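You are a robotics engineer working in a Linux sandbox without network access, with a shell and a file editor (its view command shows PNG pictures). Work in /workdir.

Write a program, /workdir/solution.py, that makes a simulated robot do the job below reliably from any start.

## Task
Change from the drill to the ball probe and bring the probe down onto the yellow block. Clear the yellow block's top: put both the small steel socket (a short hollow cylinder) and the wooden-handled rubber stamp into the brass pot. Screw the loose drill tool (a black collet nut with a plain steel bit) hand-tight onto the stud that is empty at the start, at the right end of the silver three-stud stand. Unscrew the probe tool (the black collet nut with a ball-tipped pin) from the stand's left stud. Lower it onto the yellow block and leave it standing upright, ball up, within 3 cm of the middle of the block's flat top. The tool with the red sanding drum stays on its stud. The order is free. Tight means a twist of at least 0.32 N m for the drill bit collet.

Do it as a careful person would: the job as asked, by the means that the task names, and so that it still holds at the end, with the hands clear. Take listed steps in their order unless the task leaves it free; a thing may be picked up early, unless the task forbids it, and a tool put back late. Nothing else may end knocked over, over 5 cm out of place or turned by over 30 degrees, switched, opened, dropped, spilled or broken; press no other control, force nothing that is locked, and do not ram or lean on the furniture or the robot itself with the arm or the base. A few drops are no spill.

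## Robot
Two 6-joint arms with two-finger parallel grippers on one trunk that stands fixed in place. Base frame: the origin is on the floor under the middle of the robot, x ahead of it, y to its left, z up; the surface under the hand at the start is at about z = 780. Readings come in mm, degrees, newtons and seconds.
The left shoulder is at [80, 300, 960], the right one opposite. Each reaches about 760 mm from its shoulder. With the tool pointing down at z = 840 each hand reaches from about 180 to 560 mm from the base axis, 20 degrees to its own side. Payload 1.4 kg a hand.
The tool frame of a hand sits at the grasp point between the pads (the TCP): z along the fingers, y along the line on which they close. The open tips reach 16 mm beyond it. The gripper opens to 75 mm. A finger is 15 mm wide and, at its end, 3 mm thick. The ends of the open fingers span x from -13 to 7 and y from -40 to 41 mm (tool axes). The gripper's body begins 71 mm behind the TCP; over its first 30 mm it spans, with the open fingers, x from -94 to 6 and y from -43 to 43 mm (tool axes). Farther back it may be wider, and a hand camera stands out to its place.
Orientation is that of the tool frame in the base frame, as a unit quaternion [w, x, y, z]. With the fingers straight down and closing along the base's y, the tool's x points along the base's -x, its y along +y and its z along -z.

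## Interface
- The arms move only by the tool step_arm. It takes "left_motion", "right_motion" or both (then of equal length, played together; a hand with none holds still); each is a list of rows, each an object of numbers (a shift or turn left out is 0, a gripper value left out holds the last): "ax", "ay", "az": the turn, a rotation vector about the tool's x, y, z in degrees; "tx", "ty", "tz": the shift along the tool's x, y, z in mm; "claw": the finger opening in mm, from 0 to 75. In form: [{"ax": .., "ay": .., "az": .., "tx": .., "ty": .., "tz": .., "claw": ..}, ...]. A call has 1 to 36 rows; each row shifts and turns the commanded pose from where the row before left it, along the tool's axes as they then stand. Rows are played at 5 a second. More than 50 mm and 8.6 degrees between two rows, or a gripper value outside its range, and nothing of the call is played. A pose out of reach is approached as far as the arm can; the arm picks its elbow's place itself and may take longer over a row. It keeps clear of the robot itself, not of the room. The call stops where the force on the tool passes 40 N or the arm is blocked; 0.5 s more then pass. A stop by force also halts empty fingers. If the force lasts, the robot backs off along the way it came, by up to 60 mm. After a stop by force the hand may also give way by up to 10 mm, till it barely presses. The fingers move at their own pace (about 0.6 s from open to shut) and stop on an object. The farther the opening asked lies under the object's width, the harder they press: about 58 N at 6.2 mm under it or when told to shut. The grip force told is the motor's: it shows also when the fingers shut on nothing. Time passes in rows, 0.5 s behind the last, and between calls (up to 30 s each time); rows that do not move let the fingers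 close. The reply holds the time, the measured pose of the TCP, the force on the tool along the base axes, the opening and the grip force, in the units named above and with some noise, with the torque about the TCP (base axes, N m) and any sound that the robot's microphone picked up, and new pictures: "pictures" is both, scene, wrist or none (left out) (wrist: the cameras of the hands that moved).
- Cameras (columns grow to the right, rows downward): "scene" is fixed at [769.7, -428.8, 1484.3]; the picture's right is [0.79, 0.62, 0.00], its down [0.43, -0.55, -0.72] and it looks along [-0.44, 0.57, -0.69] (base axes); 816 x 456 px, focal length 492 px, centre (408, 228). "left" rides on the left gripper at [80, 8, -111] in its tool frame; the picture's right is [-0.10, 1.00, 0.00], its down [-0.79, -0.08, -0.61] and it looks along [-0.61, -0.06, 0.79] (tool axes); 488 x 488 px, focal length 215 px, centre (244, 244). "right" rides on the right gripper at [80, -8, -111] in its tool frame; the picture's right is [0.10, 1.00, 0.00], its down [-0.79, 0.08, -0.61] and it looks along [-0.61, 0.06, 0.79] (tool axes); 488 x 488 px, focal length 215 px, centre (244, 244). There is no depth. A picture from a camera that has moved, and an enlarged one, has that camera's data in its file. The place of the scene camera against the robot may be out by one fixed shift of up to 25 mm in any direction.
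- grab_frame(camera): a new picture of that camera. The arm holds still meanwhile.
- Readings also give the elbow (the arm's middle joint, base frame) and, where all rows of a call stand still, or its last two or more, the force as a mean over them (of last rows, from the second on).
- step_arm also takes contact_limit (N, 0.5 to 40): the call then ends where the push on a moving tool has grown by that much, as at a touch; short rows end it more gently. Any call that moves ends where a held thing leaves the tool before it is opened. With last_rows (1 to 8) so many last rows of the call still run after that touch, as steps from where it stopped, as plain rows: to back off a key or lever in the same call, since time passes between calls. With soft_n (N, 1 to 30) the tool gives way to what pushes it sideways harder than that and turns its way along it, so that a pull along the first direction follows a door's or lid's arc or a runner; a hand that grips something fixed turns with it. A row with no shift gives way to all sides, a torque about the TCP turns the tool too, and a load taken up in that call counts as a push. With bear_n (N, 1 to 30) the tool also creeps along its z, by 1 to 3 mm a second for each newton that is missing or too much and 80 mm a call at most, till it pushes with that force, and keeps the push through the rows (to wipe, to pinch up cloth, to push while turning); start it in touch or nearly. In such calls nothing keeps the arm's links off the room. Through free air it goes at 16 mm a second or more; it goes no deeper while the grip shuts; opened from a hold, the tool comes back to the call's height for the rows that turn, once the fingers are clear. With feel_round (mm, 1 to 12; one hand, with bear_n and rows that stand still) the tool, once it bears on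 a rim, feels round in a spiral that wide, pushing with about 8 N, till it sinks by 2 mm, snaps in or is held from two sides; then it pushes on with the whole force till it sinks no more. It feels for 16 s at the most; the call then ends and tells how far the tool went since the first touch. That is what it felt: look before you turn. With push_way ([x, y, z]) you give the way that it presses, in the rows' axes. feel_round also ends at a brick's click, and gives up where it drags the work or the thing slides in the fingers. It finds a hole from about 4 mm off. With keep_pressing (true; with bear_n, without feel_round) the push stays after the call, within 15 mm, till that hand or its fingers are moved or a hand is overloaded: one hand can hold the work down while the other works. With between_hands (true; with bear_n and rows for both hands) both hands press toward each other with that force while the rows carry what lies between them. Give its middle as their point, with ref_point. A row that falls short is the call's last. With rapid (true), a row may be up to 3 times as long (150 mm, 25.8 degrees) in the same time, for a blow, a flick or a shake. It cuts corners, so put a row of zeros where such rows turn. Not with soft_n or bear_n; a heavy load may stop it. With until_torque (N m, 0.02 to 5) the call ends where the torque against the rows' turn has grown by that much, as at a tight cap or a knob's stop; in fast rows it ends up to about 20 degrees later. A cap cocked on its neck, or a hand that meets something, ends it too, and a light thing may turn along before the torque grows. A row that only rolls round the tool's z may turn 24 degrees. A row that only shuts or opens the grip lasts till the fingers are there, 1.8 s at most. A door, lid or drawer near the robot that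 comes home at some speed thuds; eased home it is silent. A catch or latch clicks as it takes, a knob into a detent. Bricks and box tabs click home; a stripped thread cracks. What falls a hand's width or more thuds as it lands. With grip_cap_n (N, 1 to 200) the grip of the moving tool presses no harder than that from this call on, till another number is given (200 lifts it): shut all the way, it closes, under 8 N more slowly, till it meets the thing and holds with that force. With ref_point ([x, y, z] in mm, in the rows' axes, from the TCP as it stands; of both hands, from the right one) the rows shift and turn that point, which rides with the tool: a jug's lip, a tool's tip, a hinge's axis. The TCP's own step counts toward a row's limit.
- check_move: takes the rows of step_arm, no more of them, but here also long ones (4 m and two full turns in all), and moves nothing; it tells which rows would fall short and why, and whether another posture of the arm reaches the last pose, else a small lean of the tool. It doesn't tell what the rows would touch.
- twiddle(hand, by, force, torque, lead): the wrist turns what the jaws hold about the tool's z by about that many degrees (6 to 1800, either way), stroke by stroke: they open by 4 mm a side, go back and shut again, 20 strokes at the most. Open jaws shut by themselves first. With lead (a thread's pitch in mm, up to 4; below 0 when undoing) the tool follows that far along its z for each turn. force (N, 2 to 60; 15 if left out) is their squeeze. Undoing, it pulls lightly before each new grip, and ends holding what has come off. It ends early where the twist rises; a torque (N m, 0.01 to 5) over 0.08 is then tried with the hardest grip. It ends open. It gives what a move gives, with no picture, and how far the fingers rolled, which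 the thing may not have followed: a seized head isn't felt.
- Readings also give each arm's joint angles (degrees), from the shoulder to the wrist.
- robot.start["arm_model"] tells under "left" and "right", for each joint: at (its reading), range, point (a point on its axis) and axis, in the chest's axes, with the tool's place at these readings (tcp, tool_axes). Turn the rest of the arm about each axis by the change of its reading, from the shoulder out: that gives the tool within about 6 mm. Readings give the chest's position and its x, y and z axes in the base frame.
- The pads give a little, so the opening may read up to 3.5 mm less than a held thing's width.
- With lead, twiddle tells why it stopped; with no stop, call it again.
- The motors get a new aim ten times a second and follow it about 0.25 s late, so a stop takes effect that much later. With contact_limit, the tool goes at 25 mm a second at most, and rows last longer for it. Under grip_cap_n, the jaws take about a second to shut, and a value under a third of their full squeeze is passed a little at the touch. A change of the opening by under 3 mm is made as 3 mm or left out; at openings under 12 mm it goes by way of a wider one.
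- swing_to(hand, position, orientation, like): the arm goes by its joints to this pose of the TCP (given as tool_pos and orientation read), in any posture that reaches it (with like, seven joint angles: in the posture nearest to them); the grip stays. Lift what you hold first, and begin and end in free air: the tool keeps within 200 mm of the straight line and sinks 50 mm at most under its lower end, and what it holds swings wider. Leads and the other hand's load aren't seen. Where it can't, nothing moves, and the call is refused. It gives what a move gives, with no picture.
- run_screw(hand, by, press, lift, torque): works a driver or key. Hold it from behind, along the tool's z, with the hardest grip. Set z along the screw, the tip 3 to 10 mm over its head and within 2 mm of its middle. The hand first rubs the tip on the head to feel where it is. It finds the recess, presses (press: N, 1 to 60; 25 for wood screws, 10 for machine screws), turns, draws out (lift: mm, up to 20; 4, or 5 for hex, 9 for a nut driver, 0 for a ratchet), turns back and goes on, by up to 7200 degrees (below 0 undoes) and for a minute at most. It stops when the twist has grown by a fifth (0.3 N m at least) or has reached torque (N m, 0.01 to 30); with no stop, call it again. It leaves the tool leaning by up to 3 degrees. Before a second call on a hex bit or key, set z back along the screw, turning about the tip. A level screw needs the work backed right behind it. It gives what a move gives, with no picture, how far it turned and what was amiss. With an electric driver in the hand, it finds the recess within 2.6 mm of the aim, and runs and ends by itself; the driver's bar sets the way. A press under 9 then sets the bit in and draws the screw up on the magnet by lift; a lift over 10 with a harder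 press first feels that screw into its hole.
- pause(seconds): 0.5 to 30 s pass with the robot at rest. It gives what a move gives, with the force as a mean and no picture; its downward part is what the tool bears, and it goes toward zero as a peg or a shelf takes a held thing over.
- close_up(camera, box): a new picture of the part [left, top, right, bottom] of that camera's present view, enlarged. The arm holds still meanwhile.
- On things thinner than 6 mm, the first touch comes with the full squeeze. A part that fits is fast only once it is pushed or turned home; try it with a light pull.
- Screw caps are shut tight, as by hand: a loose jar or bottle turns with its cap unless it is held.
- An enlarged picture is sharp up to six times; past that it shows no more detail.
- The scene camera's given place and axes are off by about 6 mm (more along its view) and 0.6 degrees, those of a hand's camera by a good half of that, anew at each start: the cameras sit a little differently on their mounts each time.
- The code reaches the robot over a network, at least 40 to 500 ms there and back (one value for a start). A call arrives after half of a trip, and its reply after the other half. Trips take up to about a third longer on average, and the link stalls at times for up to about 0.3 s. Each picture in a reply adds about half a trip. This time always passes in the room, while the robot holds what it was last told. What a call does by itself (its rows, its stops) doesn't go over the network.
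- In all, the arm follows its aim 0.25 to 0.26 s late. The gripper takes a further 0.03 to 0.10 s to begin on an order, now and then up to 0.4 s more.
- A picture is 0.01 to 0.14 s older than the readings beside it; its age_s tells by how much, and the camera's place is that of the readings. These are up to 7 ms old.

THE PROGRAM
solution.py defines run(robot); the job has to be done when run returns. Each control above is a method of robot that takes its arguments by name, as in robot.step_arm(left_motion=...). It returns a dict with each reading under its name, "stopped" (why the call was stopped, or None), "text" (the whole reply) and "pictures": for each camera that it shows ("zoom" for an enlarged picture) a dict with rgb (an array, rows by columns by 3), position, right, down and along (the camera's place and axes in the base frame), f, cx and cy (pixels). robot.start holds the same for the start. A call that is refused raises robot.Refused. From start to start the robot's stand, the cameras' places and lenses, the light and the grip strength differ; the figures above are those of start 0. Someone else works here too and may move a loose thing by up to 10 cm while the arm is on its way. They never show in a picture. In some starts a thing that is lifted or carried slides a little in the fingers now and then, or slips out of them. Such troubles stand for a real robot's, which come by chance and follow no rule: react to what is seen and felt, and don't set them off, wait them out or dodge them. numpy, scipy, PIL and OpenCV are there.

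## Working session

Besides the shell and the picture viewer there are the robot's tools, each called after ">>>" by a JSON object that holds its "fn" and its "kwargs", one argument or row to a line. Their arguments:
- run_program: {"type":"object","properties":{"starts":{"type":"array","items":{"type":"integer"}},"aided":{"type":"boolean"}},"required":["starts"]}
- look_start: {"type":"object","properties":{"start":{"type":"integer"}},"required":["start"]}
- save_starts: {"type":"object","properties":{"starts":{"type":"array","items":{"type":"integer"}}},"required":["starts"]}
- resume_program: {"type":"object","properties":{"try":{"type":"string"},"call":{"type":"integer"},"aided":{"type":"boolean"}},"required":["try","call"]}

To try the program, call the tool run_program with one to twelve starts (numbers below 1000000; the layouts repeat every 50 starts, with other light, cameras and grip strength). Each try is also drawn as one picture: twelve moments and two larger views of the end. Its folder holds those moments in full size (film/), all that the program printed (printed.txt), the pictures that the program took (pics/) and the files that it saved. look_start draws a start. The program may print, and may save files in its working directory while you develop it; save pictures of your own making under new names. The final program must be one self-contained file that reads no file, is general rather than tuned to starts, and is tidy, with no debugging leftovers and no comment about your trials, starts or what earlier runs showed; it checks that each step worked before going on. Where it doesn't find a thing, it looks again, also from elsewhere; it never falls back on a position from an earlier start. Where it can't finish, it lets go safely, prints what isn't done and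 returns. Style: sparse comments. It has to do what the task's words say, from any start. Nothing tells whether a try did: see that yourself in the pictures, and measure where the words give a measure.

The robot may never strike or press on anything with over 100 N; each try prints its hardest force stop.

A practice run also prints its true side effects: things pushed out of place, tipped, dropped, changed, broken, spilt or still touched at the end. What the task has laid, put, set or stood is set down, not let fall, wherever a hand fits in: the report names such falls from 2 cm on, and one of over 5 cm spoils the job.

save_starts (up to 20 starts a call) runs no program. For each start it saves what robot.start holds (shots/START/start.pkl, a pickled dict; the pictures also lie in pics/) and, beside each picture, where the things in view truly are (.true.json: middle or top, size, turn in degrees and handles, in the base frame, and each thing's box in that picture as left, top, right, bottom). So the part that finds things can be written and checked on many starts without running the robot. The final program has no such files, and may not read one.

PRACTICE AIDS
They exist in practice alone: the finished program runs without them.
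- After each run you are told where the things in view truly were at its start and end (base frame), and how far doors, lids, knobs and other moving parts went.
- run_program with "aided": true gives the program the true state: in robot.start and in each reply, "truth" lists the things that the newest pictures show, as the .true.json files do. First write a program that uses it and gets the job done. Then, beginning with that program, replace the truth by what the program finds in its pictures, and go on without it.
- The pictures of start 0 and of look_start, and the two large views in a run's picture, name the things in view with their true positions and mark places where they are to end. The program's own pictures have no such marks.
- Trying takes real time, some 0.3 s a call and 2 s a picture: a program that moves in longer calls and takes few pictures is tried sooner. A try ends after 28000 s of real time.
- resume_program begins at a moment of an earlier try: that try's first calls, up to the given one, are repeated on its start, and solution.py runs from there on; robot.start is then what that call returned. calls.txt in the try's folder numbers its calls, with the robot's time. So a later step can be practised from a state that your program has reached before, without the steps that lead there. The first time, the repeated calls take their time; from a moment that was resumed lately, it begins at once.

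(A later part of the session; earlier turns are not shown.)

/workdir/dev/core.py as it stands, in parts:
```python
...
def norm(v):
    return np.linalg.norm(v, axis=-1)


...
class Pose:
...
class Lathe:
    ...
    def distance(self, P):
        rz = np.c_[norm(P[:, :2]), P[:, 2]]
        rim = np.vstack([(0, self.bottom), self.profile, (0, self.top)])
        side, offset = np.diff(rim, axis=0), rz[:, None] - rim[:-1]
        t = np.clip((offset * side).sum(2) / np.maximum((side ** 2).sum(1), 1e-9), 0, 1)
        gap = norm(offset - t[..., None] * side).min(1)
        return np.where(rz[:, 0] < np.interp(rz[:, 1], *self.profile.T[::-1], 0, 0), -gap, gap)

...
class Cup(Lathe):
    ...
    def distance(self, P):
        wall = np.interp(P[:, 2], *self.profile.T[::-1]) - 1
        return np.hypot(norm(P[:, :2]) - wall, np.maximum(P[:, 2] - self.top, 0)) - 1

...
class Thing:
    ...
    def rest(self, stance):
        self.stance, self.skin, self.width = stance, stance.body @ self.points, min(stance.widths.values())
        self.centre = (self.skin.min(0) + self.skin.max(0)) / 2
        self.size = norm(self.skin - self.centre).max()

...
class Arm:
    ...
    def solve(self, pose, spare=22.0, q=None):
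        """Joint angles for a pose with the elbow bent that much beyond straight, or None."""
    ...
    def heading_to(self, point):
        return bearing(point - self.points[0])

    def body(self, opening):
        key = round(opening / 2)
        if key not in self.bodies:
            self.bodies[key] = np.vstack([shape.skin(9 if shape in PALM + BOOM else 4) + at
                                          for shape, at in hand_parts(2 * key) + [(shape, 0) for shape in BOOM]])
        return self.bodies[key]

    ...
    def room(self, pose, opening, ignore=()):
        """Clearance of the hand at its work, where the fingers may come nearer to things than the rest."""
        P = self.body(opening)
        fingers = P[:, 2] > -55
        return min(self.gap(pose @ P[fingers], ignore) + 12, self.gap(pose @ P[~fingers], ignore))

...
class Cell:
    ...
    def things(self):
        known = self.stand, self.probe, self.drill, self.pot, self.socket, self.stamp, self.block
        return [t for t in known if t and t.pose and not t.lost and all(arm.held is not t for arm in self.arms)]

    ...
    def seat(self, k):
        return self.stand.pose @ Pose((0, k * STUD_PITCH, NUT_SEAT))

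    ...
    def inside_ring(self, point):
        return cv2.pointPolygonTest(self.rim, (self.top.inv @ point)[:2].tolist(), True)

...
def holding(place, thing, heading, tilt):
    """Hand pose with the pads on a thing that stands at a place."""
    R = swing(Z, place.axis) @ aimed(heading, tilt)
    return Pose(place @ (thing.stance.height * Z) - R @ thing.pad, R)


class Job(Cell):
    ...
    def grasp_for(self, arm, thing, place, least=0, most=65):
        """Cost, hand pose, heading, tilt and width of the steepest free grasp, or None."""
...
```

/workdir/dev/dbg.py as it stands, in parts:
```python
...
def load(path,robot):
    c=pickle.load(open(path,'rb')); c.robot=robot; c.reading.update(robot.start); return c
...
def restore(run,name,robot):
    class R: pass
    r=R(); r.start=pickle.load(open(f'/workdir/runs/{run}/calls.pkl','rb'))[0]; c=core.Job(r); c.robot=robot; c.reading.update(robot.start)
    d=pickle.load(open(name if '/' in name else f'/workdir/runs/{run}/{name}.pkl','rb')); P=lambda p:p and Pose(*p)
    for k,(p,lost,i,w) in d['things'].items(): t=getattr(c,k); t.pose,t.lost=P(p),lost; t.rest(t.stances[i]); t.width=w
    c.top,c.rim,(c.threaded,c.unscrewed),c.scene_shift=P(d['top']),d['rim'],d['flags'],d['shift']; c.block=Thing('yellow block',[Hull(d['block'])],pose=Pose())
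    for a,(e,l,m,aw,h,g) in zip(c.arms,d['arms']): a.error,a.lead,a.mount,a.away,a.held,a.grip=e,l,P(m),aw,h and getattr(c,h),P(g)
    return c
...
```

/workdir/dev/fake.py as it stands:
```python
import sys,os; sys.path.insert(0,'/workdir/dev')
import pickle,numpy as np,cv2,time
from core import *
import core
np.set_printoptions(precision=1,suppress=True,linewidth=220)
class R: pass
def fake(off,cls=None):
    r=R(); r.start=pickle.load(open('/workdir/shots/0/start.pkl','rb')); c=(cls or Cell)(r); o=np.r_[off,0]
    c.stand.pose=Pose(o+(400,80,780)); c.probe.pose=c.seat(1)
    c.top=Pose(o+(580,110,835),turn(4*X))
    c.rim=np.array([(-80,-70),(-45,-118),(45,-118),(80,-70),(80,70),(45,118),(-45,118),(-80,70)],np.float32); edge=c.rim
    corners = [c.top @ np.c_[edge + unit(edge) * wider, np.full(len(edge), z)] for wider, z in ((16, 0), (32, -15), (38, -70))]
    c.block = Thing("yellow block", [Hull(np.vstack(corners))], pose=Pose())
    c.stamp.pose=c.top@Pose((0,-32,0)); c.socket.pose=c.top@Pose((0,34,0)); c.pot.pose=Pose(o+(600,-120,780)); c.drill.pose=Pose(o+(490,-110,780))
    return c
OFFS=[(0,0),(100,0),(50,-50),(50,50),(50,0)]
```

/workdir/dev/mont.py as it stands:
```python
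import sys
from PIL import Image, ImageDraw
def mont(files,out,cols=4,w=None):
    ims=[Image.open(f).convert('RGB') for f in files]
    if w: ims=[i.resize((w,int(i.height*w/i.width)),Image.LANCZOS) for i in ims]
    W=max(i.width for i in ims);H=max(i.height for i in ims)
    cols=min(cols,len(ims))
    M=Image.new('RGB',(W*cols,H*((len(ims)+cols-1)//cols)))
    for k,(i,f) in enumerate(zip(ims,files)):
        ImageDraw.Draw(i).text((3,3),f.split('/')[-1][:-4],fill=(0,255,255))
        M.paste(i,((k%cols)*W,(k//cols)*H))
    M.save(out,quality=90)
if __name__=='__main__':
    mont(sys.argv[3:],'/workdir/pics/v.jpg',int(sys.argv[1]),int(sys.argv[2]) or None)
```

```bash
cd /workdir/runs; grep -HE "^X!|Error|heard|STOP" 024_start*/log.txt | grep -v "twist\|torque" | cut -c1-200; echo; n=$(grep -n "X> move_probe" 024_start26/log.txt | head -1 | cut -d: -f1); tail -n +$n 024_start26/log.txt | awk '/X> set_down/{p=1} p' | cut -c1-190 | head -70
```

```text
024_start11/log.txt:X! put_in_pot: the right arm has no free way to [ 689. -116.  949.]
024_start12/log.txt:X! put_in_pot: the right arm has no free way to [ 668. -166.  911.]
024_start20/log.txt:X! pick: the socket was not where it had been
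024_start20/log.txt:X! put_in_pot: the socket was not where it had been
024_start20/log.txt:X! put_in_pot: the right arm has no free way to [ 603. -117.  912.]
024_start22/log.txt:X! put_in_pot: the right arm has no free way to [ 667. -176.  914.]
024_start23/log.txt:X! start_thread: the stud does not show on the stand
024_start23/log.txt:X! mount_drill: the stud does not show on the stand
024_start25/log.txt:X! pick: the socket was not where it had been
024_start25/log.txt:X! put_in_pot: the socket was not where it had been
024_start26/log.txt:#442 t=710.8 step_arm l n=4   p=[674.6, 110.9, 889.5] F=[-1.1, 0.9, 0.5] M=[0.0, -0.03, 0.01] w=0.0 g=35.4 STOP stopped in row 1 (left hand): the held thing left the tool; the comm
024_start26/log.txt:X! set_down: the probe tool slipped out of the fingers
024_start26/log.txt:X! move_probe: the probe tool slipped out of the fingers
024_start26/log.txt:X! pick: the probe tool is out of reach
024_start26/log.txt:X! move_probe: the probe tool is out of reach
024_start26/log.txt:X! pick: the probe tool is out of reach
024_start26/log.txt:X! move_probe: the probe tool is out of reach
024_start26/log.txt:X! pick: the probe tool is out of reach
024_start26/log.txt:X! move_probe: the probe tool is out of reach
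024_start26/log.txt:X! pick: the probe tool is out of reach
024_start26/log.txt:X! move_probe: the probe tool is out of reach

X> set_down
#435 t=704.4 step_arm l n=16   p=[674.0, 112.0, 891.3] F=[-2.9, 0.5, 0.3] M=[0.05, 0.05, 0.01] w=32.4 g=0.0
#436 close_up {'camera': 'left', 'box': [156, 184, 325, 352]}
#437 t=706.0 pause r n=0  {'seconds': 0.5} p=[297.2, -366.9, 988.1] F=[0.4, -0.4, -0.4] M=[-0.03, -0.01, 0.04] w=39.6 g=0.0
#438 close_up {'camera': 'left', 'box': [156, 184, 326, 353]}
#439 t=707.7 pause r n=0  {'seconds': 0.5} p=[297.2, -366.9, 988.1] F=[0.8, -1.1, 0.5] M=[-0.01, 0.01, 0.02] w=39.6 g=0.1
#440 close_up {'camera': 'left', 'box': [156, 184, 326, 354]}
#441 t=709.3 pause r n=0  {'seconds': 0.5} p=[297.2, -366.9, 988.1] F=[0.2, 0.2, 0.2] M=[0.03, -0.02, 0.02] w=39.6 g=0.1
   fit[66] probe tool [ 5.5  1.2 23.2] [   0.  -135.8    0.2] moved [-1.4  1.4  2.6 -0.4 -3.1  0.4] share 0.48
   detect[67] probe tool [ 5.8  1.3 22.9] [   0.2 -135.7    0.5] share 0.49 0.3s
#442 t=710.8 step_arm l n=4   p=[674.6, 110.9, 889.5] F=[-1.1, 0.9, 0.5] M=[0.0, -0.03, 0.01] w=0.0 g=35.4 STOP stopped in row 1 (left hand): the held thing left the tool; the commanded pose
X! set_down: the probe tool slipped out of the fingers
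X! move_probe: the probe tool slipped out of the fingers
X> back_off
#443 t=712.2 step_arm l n=2 [16.0]  p=[674.6, 111.0, 889.5] F=[-0.2, -0.7, -0.6] M=[-0.03, -0.05, 0.03] w=16.1 g=0.0
#444 t=714.0 step_arm l n=5   p=[674.7, 111.8, 948.3] F=[-13.3, 3.8, -2.2] M=[-0.01, -0.09, 0.03] w=16.1 g=0.1
X> move_probe
X> search probe tool
#445 grab_frame {'camera': 'left'}
#446 t=715.6 pause r n=0  {'seconds': 0.5} p=[297.2, -366.7, 988.1] F=[0.9, 0.2, 0.1] M=[0.02, -0.03, 0.01] w=39.6 g=0.1
#447 grab_frame {'camera': 'left'}
#448 t=717.2 pause r n=0  {'seconds': 0.5} p=[297.2, -366.7, 988.1] F=[0.7, -0.2, 0.1] M=[0.0, 0.02, 0.01] w=39.6 g=0.1
#449 grab_frame {'camera': 'left'}
#450 t=718.8 pause r n=0  {'seconds': 0.5} p=[297.2, -366.7, 988.1] F=[0.0, 0.0, 0.3] M=[0.03, -0.02, 0.05] w=39.6 g=0.0
   detect[68] probe tool share 0.00 0.2s
   detect[69] probe tool [694.3  64.7 829.2] [ 4.6  0.1 -0. ] share 0.60 0.4s
#451 close_up {'camera': 'left', 'box': [115, 83, 250, 218]}
#452 t=721.1 pause r n=0  {'seconds': 0.5} p=[297.2, -366.7, 988.1] F=[0.8, -0.5, 0.1] M=[0.0, 0.03, -0.01] w=39.6 g=0.1
#453 close_up {'camera': 'left', 'box': [115, 83, 250, 218]}
#454 t=722.7 pause r n=0  {'seconds': 0.5} p=[297.2, -366.7, 988.1] F=[0.6, -0.7, 0.0] M=[-0.01, 0.0, 0.05] w=39.6 g=0.1
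#455 close_up {'camera': 'left', 'box': [115, 83, 249, 218]}
#456 t=724.4 pause r n=0  {'seconds': 0.5} p=[297.2, -366.7, 988.1] F=[-0.5, -0.9, -0.2] M=[0.03, 0.02, -0.04] w=39.6 g=0.0
   detect[70] probe tool [688.6  68.3 834.9] [ 4.6 -0.  -0. ] share 0.88 0.3s
X> pick probe tool 50
X! pick: the probe tool is out of reach
X! move_probe: the probe tool is out of reach
X> back_off
#457 t=726.2 step_arm l n=1   p=[675.1, 112.0, 948.7] F=[-6.4, 1.9, -0.8] M=[0.02, -0.06, -0.01] w=16.1 g=0.0
X> move_probe
X> search probe tool
X> pick probe tool 50
X! pick: the probe tool is out of reach
X! move_probe: the probe tool is out of reach
X> back_off
#458 t=727.6 step_arm l n=1   p=[675.1, 112.1, 948.7] F=[-6.6, 1.4, -1.5] M=[-0.04, -0.07, -0.01] w=16.1 g=0.0
X> move_probe
X> search probe tool
X> pick probe tool 50
X! pick: the probe tool is out of reach
X! move_probe: the probe tool is out of reach
X> back_off
#459 t=729.0 step_arm l n=1   p=[675.2, 112.1, 948.7] F=[-6.3, 2.2, -1.9] M=[-0.04, -0.05, 0.05] w=16.1 g=0.1
X> move_probe
X> search probe tool
X> pick probe tool 50
X! pick: the probe tool is out of reach
X! move_probe: the probe tool is out of reach
X> back_off
#460 t=730.4 step_arm l n=1   p=[675.2, 112.1, 948.7] F=[-7.5, 2.0, -1.0] M=[-0.04, -0.02, -0.01] w=16.1 g=0.0
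X> let_go
#461 t=734.4 step_arm l n=16   p=[299.1, 357.5, 979.4] F=[3.8, -0.2, 1.4] M=[0.02, -0.04, -0.01] w=16.1 g=0.1
```

View /workdir/runs/024_start26/film.png

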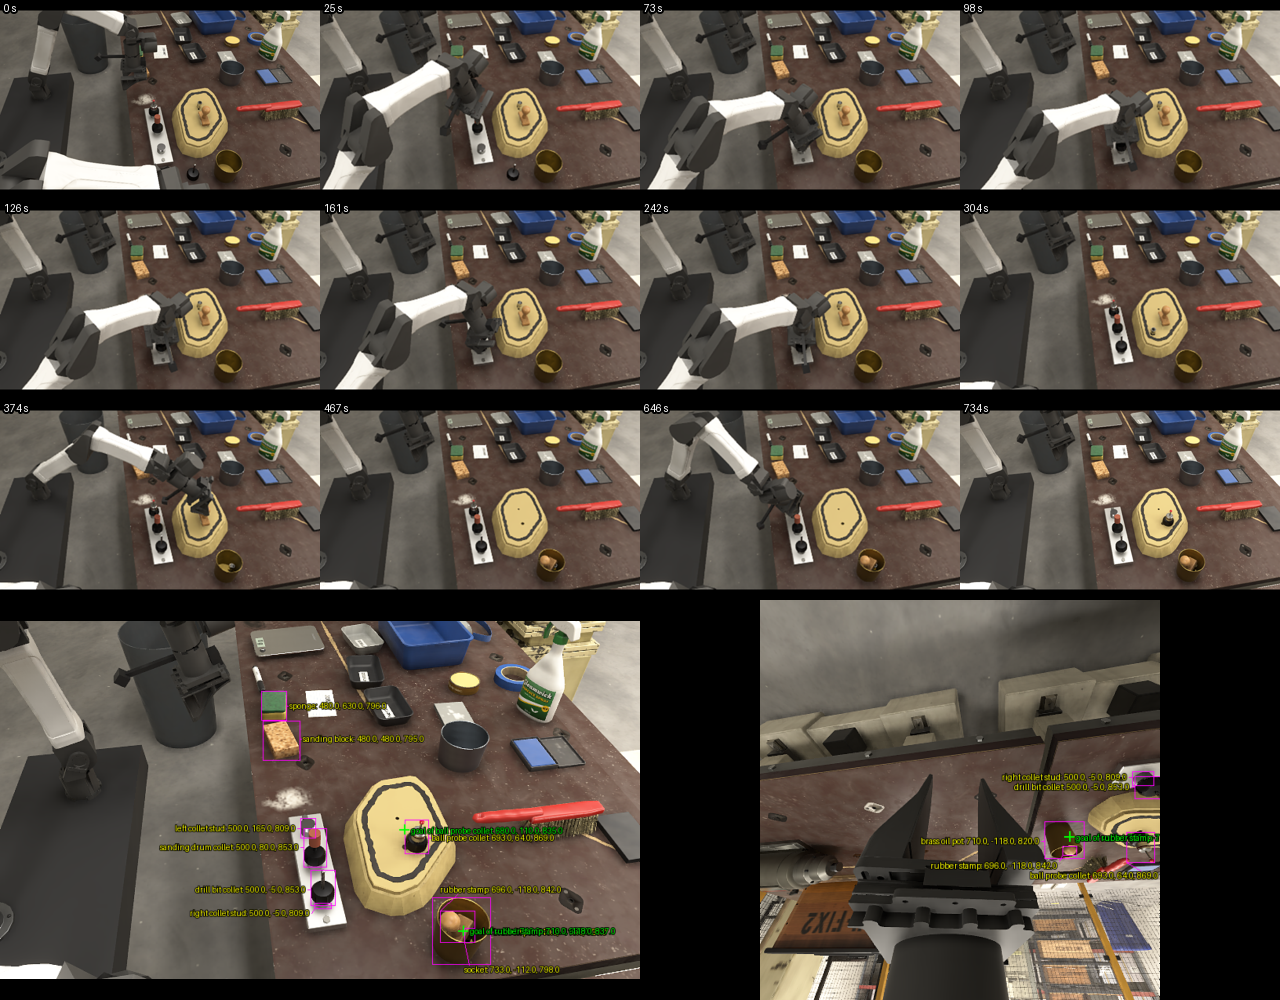

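```bash
cd /workdir/runs; grep -B32 "^#435 " 024_start26/log.txt | cut -c1-170; cd ../dev; python - <<'EOF'
import pickle
s,c=pickle.load(open('/workdir/runs/024_start26/calls.pkl','rb'))
for i in (434,441):
    n,k,r=c[i]; print(r['stopped'])
    for row in k['left_motion']: print({a:round(b,1) for a,b in row.items()})
EOF
python mont.py 3 488 ../runs/024_start26/fit06[3-7]*.jpg ../runs/024_start26/fit070*
```

```text
#405 t=654.1 step_arm l n=15   p=[494.7, 172.8, 838.7] F=[-7.2, -1.7, 1.1] M=[0.07, 0.02, 0.06] w=57.1 g=0.1
#406 t=655.0 step_arm l n=1   p=[495.8, 174.2, 839.3] F=[-4.0, -1.1, -0.1] M=[0.07, 0.0, 0.02] w=57.1 g=0.1
#407 t=656.2 step_arm l n=1   p=[498.8, 173.9, 841.3] F=[-9.2, -1.6, 0.7] M=[-0.01, -0.01, 0.02] w=57.1 g=0.2
#408 t=658.0 step_arm l n=2 [0.0]  p=[498.6, 173.7, 841.6] F=[-6.3, -0.9, -0.2] M=[-0.02, -0.16, 0.16] w=41.0 g=50.5
#409 t=661.8 step_arm l n=15   p=[498.5, 162.0, 839.7] F=[-1.6, 3.4, -0.3] M=[0.41, 0.08, -0.08] w=41.0 g=51.2
#410 t=663.2 step_arm l n=3   p=[498.6, 161.7, 840.9] F=[5.3, 1.2, -8.5] M=[0.67, 0.17, 0.02] w=41.0 g=50.9
#411 t=664.2 step_arm l n=1   p=[498.5, 161.6, 841.2] F=[6.6, 2.0, -12.0] M=[0.72, 0.16, 0.0] w=41.0 g=51.0
#412 t=665.1 step_arm l n=1   p=[498.3, 161.5, 841.6] F=[7.1, 2.8, -13.6] M=[0.66, 0.19, -0.07] w=41.0 g=50.4
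#413 t=666.3 step_arm l n=2   p=[498.4, 161.8, 839.3] F=[2.0, 2.4, 1.4] M=[-0.04, 0.25, -0.15] w=41.0 g=50.8
#414 t=667.6 step_arm l n=2 [57.5]  p=[498.1, 158.6, 839.5] F=[2.4, -0.9, 1.3] M=[0.0, 0.02, -0.04] w=57.1 g=0.0
#415 t=671.4 step_arm l n=15   p=[495.5, 173.7, 840.0] F=[-7.3, -1.6, 0.9] M=[0.05, -0.03, 0.06] w=57.1 g=0.1
#416 t=672.4 step_arm l n=1   p=[498.3, 175.3, 840.4] F=[-8.2, -1.5, 0.4] M=[0.07, -0.03, 0.06] w=57.1 g=0.1
#417 t=674.2 step_arm l n=2 [0.0]  p=[498.5, 175.1, 840.6] F=[-0.3, 0.1, 0.7] M=[0.14, 0.14, -0.01] w=41.0 g=51.2
#418 t=678.0 step_arm l n=15   p=[497.7, 161.2, 838.3] F=[-4.9, 4.6, 1.1] M=[0.05, 0.06, -0.12] w=41.0 g=50.7
#419 t=679.4 step_arm l n=3   p=[497.8, 161.2, 839.9] F=[-0.4, 4.1, -8.4] M=[0.27, -0.12, 0.03] w=41.0 g=51.0
#420 t=680.4 step_arm l n=1   p=[497.7, 161.1, 840.3] F=[3.0, 3.2, -10.1] M=[0.34, -0.04, -0.06] w=41.0 g=50.5
#421 t=681.3 step_arm l n=1   p=[497.6, 161.2, 840.4] F=[5.3, 2.2, -11.8] M=[0.37, -0.02, 0.01] w=41.0 g=50.5
#422 t=682.5 step_arm l n=2   p=[497.4, 161.1, 838.4] F=[0.1, 2.8, 3.5] M=[-0.18, 0.18, -0.12] w=41.0 g=50.8
#423 t=683.9 step_arm l n=2 [57.5]  p=[497.1, 158.4, 838.4] F=[0.9, -0.1, 2.1] M=[0.04, 0.06, -0.05] w=57.1 g=0.1
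#424 t=687.6 step_arm l n=15   p=[497.1, 173.9, 840.8] F=[-8.1, -1.6, 0.6] M=[0.08, -0.05, 0.05] w=57.1 g=0.1
#425 t=689.0 step_arm l n=2 [0.0]  p=[498.2, 174.3, 840.9] F=[-6.3, -1.6, 0.5] M=[0.07, -0.15, 0.08] w=41.3 g=50.5
#426 t=692.8 step_arm l n=15   p=[496.6, 160.4, 839.8] F=[0.8, 1.3, 0.8] M=[-0.04, -0.02, -0.09] w=41.3 g=51.0
#427 t=694.1 step_arm l n=3   p=[491.8, 159.0, 844.3] F=[0.6, 0.6, -3.8] M=[0.02, -0.06, 0.02] w=41.3 g=50.6
#428 t=695.1 step_arm l n=1   p=[491.6, 157.7, 850.3] F=[0.1, 0.0, -3.7] M=[0.01, -0.05, 0.01] w=41.3 g=50.8
#429 close_up {'camera': 'left', 'box': [155, 183, 325, 353]}
#430 t=696.7 pause r n=0  {'seconds': 0.5} p=[297.2, -366.8, 988.1] F=[0.5, -0.5, -0.9] M=[0.0, 0.01, 0.02] w=39.6 g=0.0
#431 close_up {'camera': 'left', 'box': [156, 183, 325, 353]}
#432 t=698.4 pause r n=0  {'seconds': 0.5} p=[297.2, -366.9, 988.1] F=[-0.2, 0.3, -0.9] M=[0.02, -0.01, -0.01] w=39.6 g=0.0
#433 close_up {'camera': 'left', 'box': [155, 182, 325, 352]}
#434 t=700.0 pause r n=0  {'seconds': 0.5} p=[297.2, -366.9, 988.1] F=[0.9, 0.0, 0.0] M=[-0.01, 0.02, 0.02] w=39.6 g=0.1
   fit[65] probe tool [ 6.9 -0.2 20.6] [  -0.2 -132.8   -0.4] moved [-2.  -0.2  2.3  0.3 -2.8 -0.3] share 0.85
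X> set_down
#435 t=704.4 step_arm l n=16   p=[674.0, 112.0, 891.3] F=[-2.9, 0.5, 0.3] M=[0.05, 0.05, 0.01] w=32.4 g=0.0
None
{'tx': -10.0, 'ty': -2.2, 'tz': -7.5, 'ax': 0.1, 'ay': -0.1, 'az': -0.1}
{'tx': -15.2, 'ty': -1.4, 'tz': -12.9, 'ax': 0.0, 'ay': -0.0, 'az': 0.0}
{'tx': -15.0, 'ty': -0.2, 'tz': -13.5, 'ax': 0.0, 'ay': -0.0, 'az': 0.0}
{'tx': 0.0, 'ty': 0.0, 'tz': 0.0, 'ax': 0.0, 'ay': 0.0, 'az': 0.0}
{'tx': 6.2, 'ty': -7.1, 'tz': 10.2, 'ax': 0.4, 'ay': 1.8, 'az': 2.4}
{'tx': -9.6, 'ty': -22.6, 'tz': 12.1, 'ax': 3.5, 'ay': 2.3, 'az': 4.3}
{'tx': -12.1, 'ty': -19.0, 'tz': 13.3, 'ax': 3.8, 'ay': 1.7, 'az': 4.4}
{'tx': -13.8, 'ty': -15.0, 'tz': 14.1, 'ax': 4.0, 'ay': 1.1, 'az': 4.5}
{'tx': -14.9, 'ty': -10.8, 'tz': 14.5, 'ax': 4.0, 'ay': 0.5, 'az': 4.5}
{'tx': -15.1, 'ty': -6.6, 'tz': 14.5, 'ax': 4.0, 'ay': -0.1, 'az': 4.6}
{'tx': -14.6, 'ty': -2.7, 'tz': 14.1, 'ax': 3.9, 'ay': -0.7, 'az': 4.6}
{'tx': -13.5, 'ty': 0.8, 'tz': 13.4, 'ax': 3.7, 'ay': -1.2, 'az': 4.7}
{'tx': -9.6, 'ty': 2.9, 'tz': 9.9, 'ax': 2.8, 'ay': -1.2, 'az': 3.8}
{'tx': 0.0, 'ty': 0.0, 'tz': 0.0, 'ax': 0.0, 'ay': 0.0, 'az': 0.0}
{'tx': 10.6, 'ty': -0.2, 'tz': 8.7, 'ax': -0.0, 'ay': 0.3, 'az': 0.0}
{'tx': 7.5, 'ty': -0.2, 'tz': 6.8, 'ax': -0.0, 'ay': 0.0, 'az': -0.0}
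stopped in row 1 (left hand): the held thing left the tool; the commanded pose is now the measured one
{'tx': 4.4, 'ty': 1.0, 'tz': 2.9, 'ax': -0.2, 'ay': 0.3, 'az': 0.1}
{'tx': 4.4, 'ty': 1.0, 'tz': 2.9, 'ax': -0.2, 'ay': 0.3, 'az': 0.1}
{'tx': 4.3, 'ty': 1.0, 'tz': 2.9, 'ax': -0.2, 'ay': 0.3, 'az': 0.1}
{'tx': 4.3, 'ty': 1.0, 'tz': 2.9, 'ax': -0.2, 'ay': 0.3, 'az': 0.1}
```

View /workdir/pics/v.jpg

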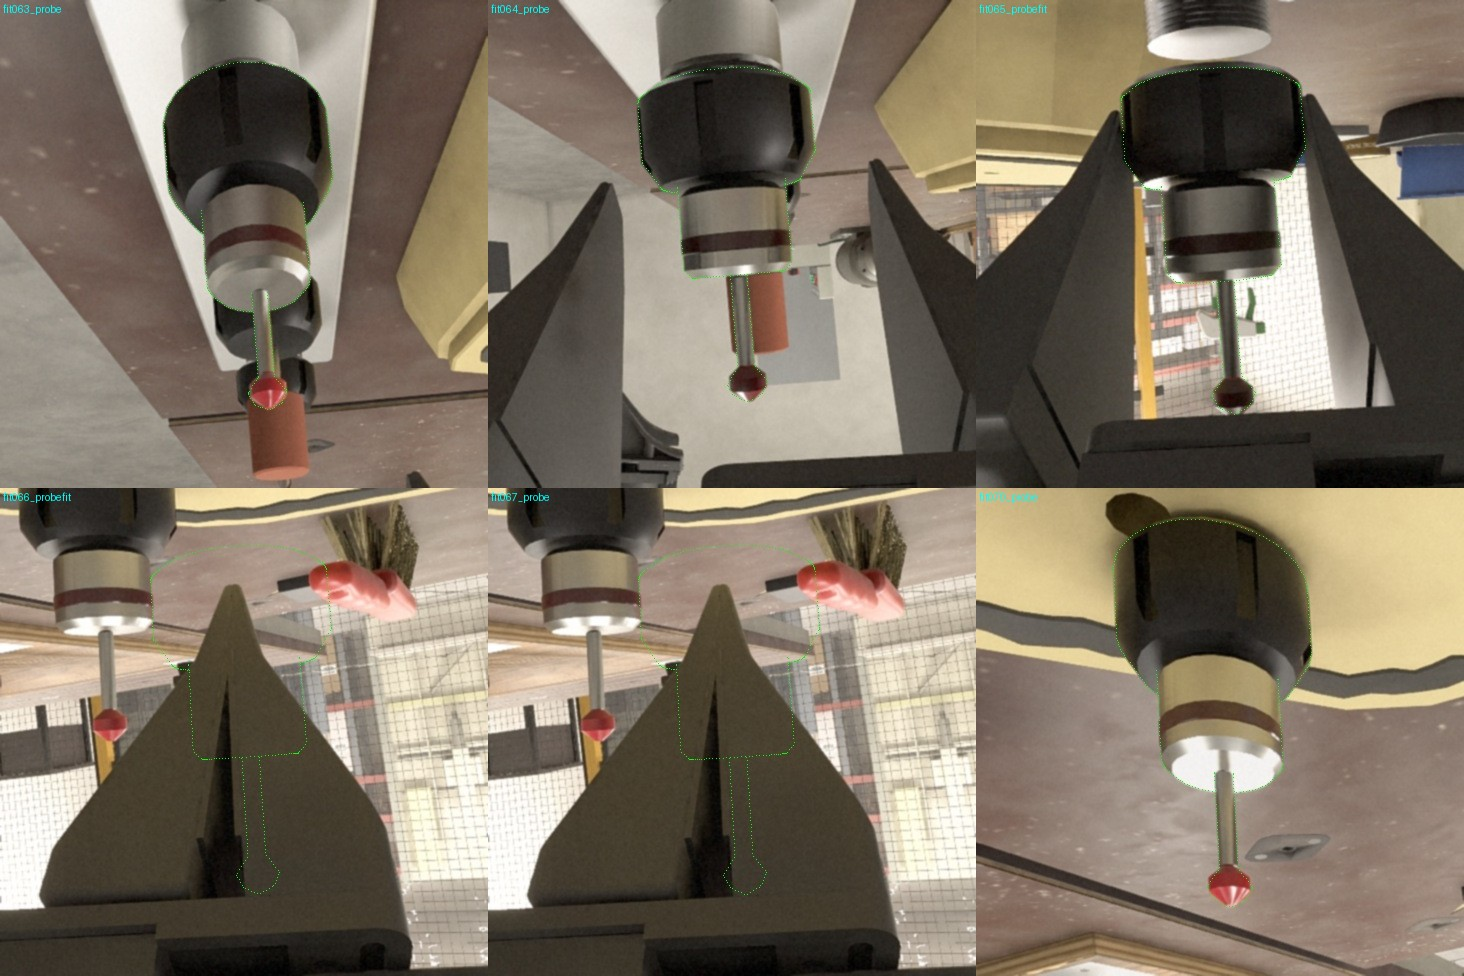

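```bash
cd /workdir/runs; for s in 11 12 20 22; do echo == $s; grep -B7 -A7 "no free way" 024_start$s/log.txt | cut -c1-150; done; echo; grep -B7 -A6 "X! start_thread" 024_start23/log.txt | cut -c1-150
```

```text
== 11
#258 t=437.7 step_arm r n=1   p=[640.0, 25.9, 886.9] F=[3.7, 1.6, 1.6] M=[-0.09, 0.1, 0.0] w=53.9 g=0.1
#259 t=439.1 step_arm r n=2 [0.0]  p=[639.8, 25.5, 885.9] F=[-1.6, -0.8, 0.8] M=[-0.09, 0.1, -0.01] w=29.9 g=54.5
#260 t=440.6 step_arm r n=4   p=[637.1, 24.0, 893.8] F=[-0.7, -1.0, -2.9] M=[0.07, -0.04, -0.02] w=29.9 g=54.7
#261 close_up {'camera': 'right', 'box': [152, 122, 345, 314]}
   fit[51] stamp [40.2 -1.3 41.5] [-122.7  -69.5   60.5] moved [-1.2 -0.2  1.7 -0.6 -1.3 -1.8] share 0.95
X> stamp_release
X< stamp_release [-8.8 -2.1 77. ] tilt 53 low 19 0.0s
X! put_in_pot: the right arm has no free way to [ 689. -116.  949.]
X> back_off
#262 t=443.1 step_arm r n=5   p=[637.3, 23.6, 939.4] F=[6.5, 2.7, -2.9] M=[0.09, -0.08, -0.03] w=29.9 g=54.5
X> put_in_pot stamp
X> search brass pot
X> stamp_release
X< stamp_release [-8.8 -2.1 77. ] tilt 53 low 19 0.0s
#263 t=445.1 step_arm r n=6   p=[693.7, -123.9, 952.4] F=[-17.1, -4.6, -3.9] M=[0.07, -0.1, -0.05] w=29.9 g=54.0
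== 12
#143 t=297.2 step_arm r n=1   p=[622.7, 96.9, 864.7] F=[0.9, 0.6, 1.6] M=[-0.06, 0.04, 0.03] w=39.2 g=0.0
#144 t=298.7 step_arm r n=2 [0.0]  p=[623.5, 96.7, 864.2] F=[0.7, -0.1, 1.7] M=[-0.12, 0.08, 0.02] w=16.2 g=59.7
#145 t=300.4 step_arm r n=4   p=[622.0, 95.8, 879.7] F=[-5.3, -4.1, -2.9] M=[0.04, -0.09, -0.01] w=16.2 g=60.2
#146 close_up {'camera': 'right', 'box': [199, 182, 288, 270]}
   fit[32] socket [14.3  0.1 17.7] [  25.  -124.6  -12.3] moved [ 0.9  0.4 -0.4 -0.2 -2.3  0.3] share 0.87
X> socket_release
X< socket_release [16.   3.5 53.6] tilt 41 low 22 1.2s
X! put_in_pot: the right arm has no free way to [ 668. -166.  911.]
X> back_off
#147 t=304.8 step_arm r n=7   p=[609.3, 86.0, 938.2] F=[3.2, 1.7, -2.6] M=[0.04, -0.07, 0.03] w=16.2 g=60.6
X> put_in_pot socket
X> search brass pot
X> socket_release
X< socket_release [16.   3.5 53.6] tilt 41 low 22 1.0s
#148 t=310.1 step_arm r n=16   p=[666.4, -167.4, 915.3] F=[-6.3, -0.9, -0.3] M=[-0.03, 0.01, 0.0] w=16.2 g=60.2
== 20
#141 t=246.4 step_arm r n=4   p=[568.4, 145.4, 879.9] F=[-6.5, -6.5, -2.5] M=[0.15, -0.07, 0.06] w=16.3 g=51.8
#142 close_up {'camera': 'right', 'box': [204, 184, 292, 273]}
#143 t=247.6 pause r n=0  {'seconds': 0.5} p=[569.2, 145.0, 881.4] F=[0.4, -0.3, -2.6] M=[0.06, -0.05, 0.01] w=16.3 g=52.1
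#144 close_up {'camera': 'right', 'box': [204, 182, 293, 271]}
   fit[39] socket [13.4  0.3 16. ] [  18.5 -124.6   -8.9] moved [ 2.9 -0.7 -2.3 -0.2 -0.7  0.3] share 0.95
X> socket_release
X< socket_release [10.1  3.2 50.1] tilt 29 low 20 0.9s
X! put_in_pot: the right arm has no free way to [ 603. -117.  912.]
X> back_off
#145 t=251.1 step_arm r n=7   p=[569.9, 144.7, 944.8] F=[0.3, 0.5, 0.2] M=[-0.04, 0.04, 0.01] w=16.8 g=0.2
X> put_in_pot socket
X> search brass pot
X> socket_release
X< socket_release [10.1  3.2 50.1] tilt 29 low 20 0.9s
#146 t=256.1 step_arm r n=17   p=[615.4, -114.9, 920.4] F=[2.2, 0.7, -0.7] M=[-0.09, 0.05, -0.02] w=16.3 g=51.8
== 22
#130 t=245.4 step_arm r n=1   p=[620.8, 96.0, 874.6] F=[1.0, 0.3, 2.1] M=[-0.04, 0.07, 0.05] w=40.2 g=0.1
#131 t=246.7 step_arm r n=2 [0.0]  p=[620.9, 96.2, 874.4] F=[0.8, 0.4, 1.9] M=[-0.1, 0.15, 0.03] w=16.2 g=53.4
#132 t=248.2 step_arm r n=4   p=[618.4, 94.7, 886.8] F=[0.0, -0.5, -3.7] M=[0.02, -0.06, -0.02] w=16.2 g=52.9
#133 close_up {'camera': 'right', 'box': [194, 179, 282, 267]}
   fit[37] socket [14.2  0.2 19.2] [  23.9 -123.5  -12.2] moved [-0.1  1.6  0.4 -0.2 -1.   0.2] share 0.96
X> socket_release
X< socket_release [11.5  2.2 52.2] tilt 38 low 20 1.0s
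X! put_in_pot: the right arm has no free way to [ 667. -176.  914.]
X> back_off
#134 t=251.9 step_arm r n=7   p=[619.0, 94.8, 960.2] F=[-5.6, -4.3, -2.9] M=[0.05, -0.08, -0.02] w=16.2 g=52.9
X> put_in_pot socket
X> search brass pot
X> socket_release
X< socket_release [11.5  2.2 52.2] tilt 38 low 20 1.0s
#135 t=257.1 step_arm r n=17   p=[665.1, -169.4, 929.3] F=[-13.5, -1.8, -2.6] M=[-0.05, 0.0, 0.04] w=16.2 g=52.7

#43 t=65.6 step_arm r n=17   p=[455.6, 46.1, 875.5] F=[-6.7, -5.5, -2.3] M=[-0.01, -0.06, -0.08] w=40.5 g=60.0
#44 t=66.5 step_arm r n=1   p=[453.0, 47.7, 859.8] F=[3.4, 2.9, -1.0] M=[-0.04, -0.04, -0.03] w=40.5 g=60.3
#45 close_up {'camera': 'right', 'box': [144, 176, 329, 361]}
   fit[25] drill tool [ 2.  -0.4 20.3] [  36.3 -155.9   -6.4] moved [ 1.4 -0.3  0.2  0.1  0.3 -0. ] share 0.59
   detect[26] drill tool [ 3.3  0.  29.6] [  36.7 -157.3   -5.5] share 0.91 0.3s
#46 close_up {'camera': 'right', 'box': [190, 141, 289, 241]}
   detect[27] stud [465.4  37.1 818.8] [-0.  -0.  -0.4] share 0.41 0.2s
X! start_thread: the stud does not show on the stand
X! mount_drill: the stud does not show on the stand
X> back_off
#47 t=69.8 step_arm r n=7   p=[446.8, 42.0, 924.0] F=[-3.6, -2.9, -3.6] M=[-0.03, -0.06, -0.04] w=40.5 g=59.9
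X> mount_drill
X> start_thread
#48 t=71.3 step_arm r n=3   p=[451.7, 50.4, 888.7] F=[2.6, 1.3, 1.5] M=[-0.01, 0.07, 0.04] w=40.5 g=60.3
```

```bash
cd /workdir/runs; cat > ../dev/slips.py <<'EOF'
"Lists slides in the fingers and slack grips."
import sys,re,glob,numpy as np
for f in sorted(sum([glob.glob(f'/workdir/runs/{p}*/log.txt') for p in sys.argv[1:]],[])):
    L=open(f).read().split('\n'); out=[]; t=0
    for i,l in enumerate(L):
        if m:=re.match(r'#\d+ t=([\d.]+)',l): t=m[1]
        if 'left the tool' in l: out.append(f'{t}s OUT')
        if (m:=re.match(r'\s+fit\[\d+\] (\w+)\D*\[(.*?)\] \[.*?\] moved \[(.*?)\] share (.*)',l)):
            p,d=np.array(m[2].split(),float),np.array(m[3].split(),float)
            if abs(p).max()>200: continue
            start=p-d[:3]; sh=m[4]
            if (n:=re.match(r'\s+detect\[\d+\] \w+\D*\[(.*?)\].*share (\S+)',L[i+1])): p,sh=np.array(n[1].split(),float),n[2]
            if np.linalg.norm(p-start)>4.5 or float(sh)<.7: out.append(f'{t}s {m[1]} {np.round(p-start).astype(int)} {sh}')
    if out: print(f.split('/')[-2],'; '.join(out))
EOF
python ../dev/slips.py 019 020 024
```

```text
019_start3 297.9s OUT
020_start12 347.0s socket [ 3 -1 12] 0.83
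020_start15 280.6s socket [2 0 6] 0.91; 315.0s OUT
020_start17 566.0s probe [ 3  0 -5] 0.80
024_start20 256.1s socket [-3  0 -4] 0.71
024_start22 257.1s socket [0 0 5] 0.89
024_start23 66.5s drill [ 3  0 10] 0.91
024_start26 709.3s probe [-1  2  2] 0.49; 710.8s OUT
024_start3 56.4s drill [2 0 5] 0.93
```

```bash
cd /workdir/dev; cat > t4.py <<'EOF'
from fake import *
c=fake((100,0),Job); c.drill.pose=c.seat(-1); c.stamp.pose=c.socket.pose=None; p=c.probe
print(c.left.limits.T, c.left.zero)
for h,w in (13,41.5),(33,26),(56,4):
  p.rest(p.stance._replace(height=h,widths={None:w})); print(h)
  for x in range(75,-1,-25):
    row=''
    for y in range(100,-101,-25):
        place=c.top@Pose((x,y,0)); 
        if c.inside_ring(place.p)<0: row+='  .  '; continue
        p.pose=place; s=''
        for a in c.arms:
            g=c.grasp_for(a,p,place,30,85); s+=f'{g[3]:2d}' if g else '--'
        row+=s+' '
    print(f'{x:4d}',row,flush=True)
EOF
python t4.py
```

```text
[[-148.  -88.    2.  -88.    2. -118.]
 [ 173.  118.  175.   88.  178.  118.]] [ 0.3 26.6 92.9 61.1 90.4 -0.2]
13
  75   .  ---- ---- ---- ---- ---- ---- ----   .  
  50 55-- 55-- ---- ---- ---- ---- ---- ---- ---- 
  25 50-- 50-- 50-- 50-- 55-- 55-- 55-- ---- --60 
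   0 45-- 45-- 45-- 45-- 50-- 50-- 5060 --60 --55 
33
  75   .  ---- ---- ---- ---- ---- ---- ----   .  
  50 55-- 55-- 55-- 55-- ---- ---- ---- ---- --65 
  25 50-- 50-- 55-- 55-- 55-- 55-- 60-- 6065 --65 
   0 45-- 45-- 45-- 50-- 50-- 5065 5565 5560 5560 
56
  75   .  60-- ---- ---- ---- ---- ---- ----   .  
  50 60-- 60-- 60-- 60-- 60-- 60-- ---- ---- --70 
  25 50-- 55-- 55-- 55-- 55-- 60-- 6070 6570 6565 
   0 45-- 45-- 50-- 50-- 50-- 5565 5565 6060 6060 
```

```bash
cd /workdir/dev; ls ../runs/024_start26/state*|tail -3; cat > t5.py <<'EOF'
import sys,os; sys.path.insert(0,'/workdir/dev'); os.chdir('/tmp')
from dbg import *
class R: start={}
c=restore('024_start26','state_456',R()); p=c.probe; a=c.left; print(p.pose.p,c.top.p,a.error)
for h,w in (13,41.5),(33,26):
  p.rest(p.stance._replace(height=h,widths={None:w})); print(h)
  for tilt in range(45,71,5):
    row=''
    for aside in range(-24,25,12):
        pose=holding(p.pose,p,a.heading_to(p.pose.p)+aside,tilt); q=a.solve(pose,3); q2=a.solve(pose+25*Z,3)
        P=a.body(w+18); P=pose@P[P[:,2]<=-55]
        row+=f" J3={q[2] if q is not None else 0:3.0f}/{q2[2] if q2 is not None else 0:3.0f} {min((t.distance(P),t.name[:3]) for t in c.things() if t is not p)[1]} {a.room(pose,w+18,[p]):3.0f}|"
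    print(tilt,row)
EOF
python t5.py
```

```text
../runs/024_start26/state_457.pkl
../runs/024_start26/state_458.pkl
../runs/024_start26/state_459.pkl
[695.   64.2 829.1] [676.8 112.6 831.8] [ 0.6 -0.4  0.3  0.6  0.5 -4.5 -3.1 -0.7  0.6]
13
45  J3=  0/  0 yel  16| J3=  0/  0 yel  16| J3=  0/  0 sta  16| J3=  0/  0 sta  16| J3=  0/  0 sta  14|
50  J3=  0/  0 yel   5| J3= 29/  0 yel  11| J3= 34/ 28 yel  16| J3= 30/ 20 sta  16| J3=  0/  0 sta  13|
55  J3= 37/ 32 yel  -7| J3= 48/ 45 yel   0| J3= 51/ 48 yel   8| J3= 48/ 45 sta   7| J3= 38/ 34 sta   6|
60  J3= 51/ 48 yel -18| J3= 59/ 57 yel -10| J3= 61/ 60 yel   1| J3= 59/ 57 sta   4| J3= 52/ 49 sta   2|
65  J3= 60/ 58 yel -25| J3= 67/ 66 yel -18| J3= 69/ 68 yel  -7| J3= 67/ 66 yel   3| J3= 60/ 59 sta   7|
70  J3= 67/ 66 yel -34| J3= 73/ 72 yel -23| J3= 75/ 75 yel -14| J3= 73/ 73 yel  -3| J3= 67/ 66 sta  -3|
33
45  J3=  0/  0 yel  36| J3=  0/  0 yel  36| J3=  0/  0 sta  25| J3=  0/  0 sta  18| J3=  0/  0 sta  14|
50  J3=  0/  0 yel  25| J3= 19/  0 yel  25| J3= 29/  0 sta  24| J3= 21/  0 sta  15| J3=  0/  0 sta  12|
55  J3= 33/ 24 yel  12| J3= 45/ 41 yel  15| J3= 48/ 44 yel  23| J3= 45/ 41 sta  14| J3= 34/ 27 sta  11|
60  J3= 49/ 45 yel  -1| J3= 57/ 54 yel   4| J3= 60/ 57 yel  12| J3= 57/ 55 sta  10| J3= 49/ 46 sta   9|
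65  J3= 58/ 56 yel -14| J3= 66/ 64 yel  -8| J3= 68/ 66 yel   0| J3= 66/ 64 sta   6| J3= 59/ 57 sta   4|
70  J3= 66/ 64 yel -26| J3= 72/ 71 yel -18| J3= 74/ 73 yel  -7| J3= 72/ 71 yel   3| J3= 66/ 65 sta   8|
```

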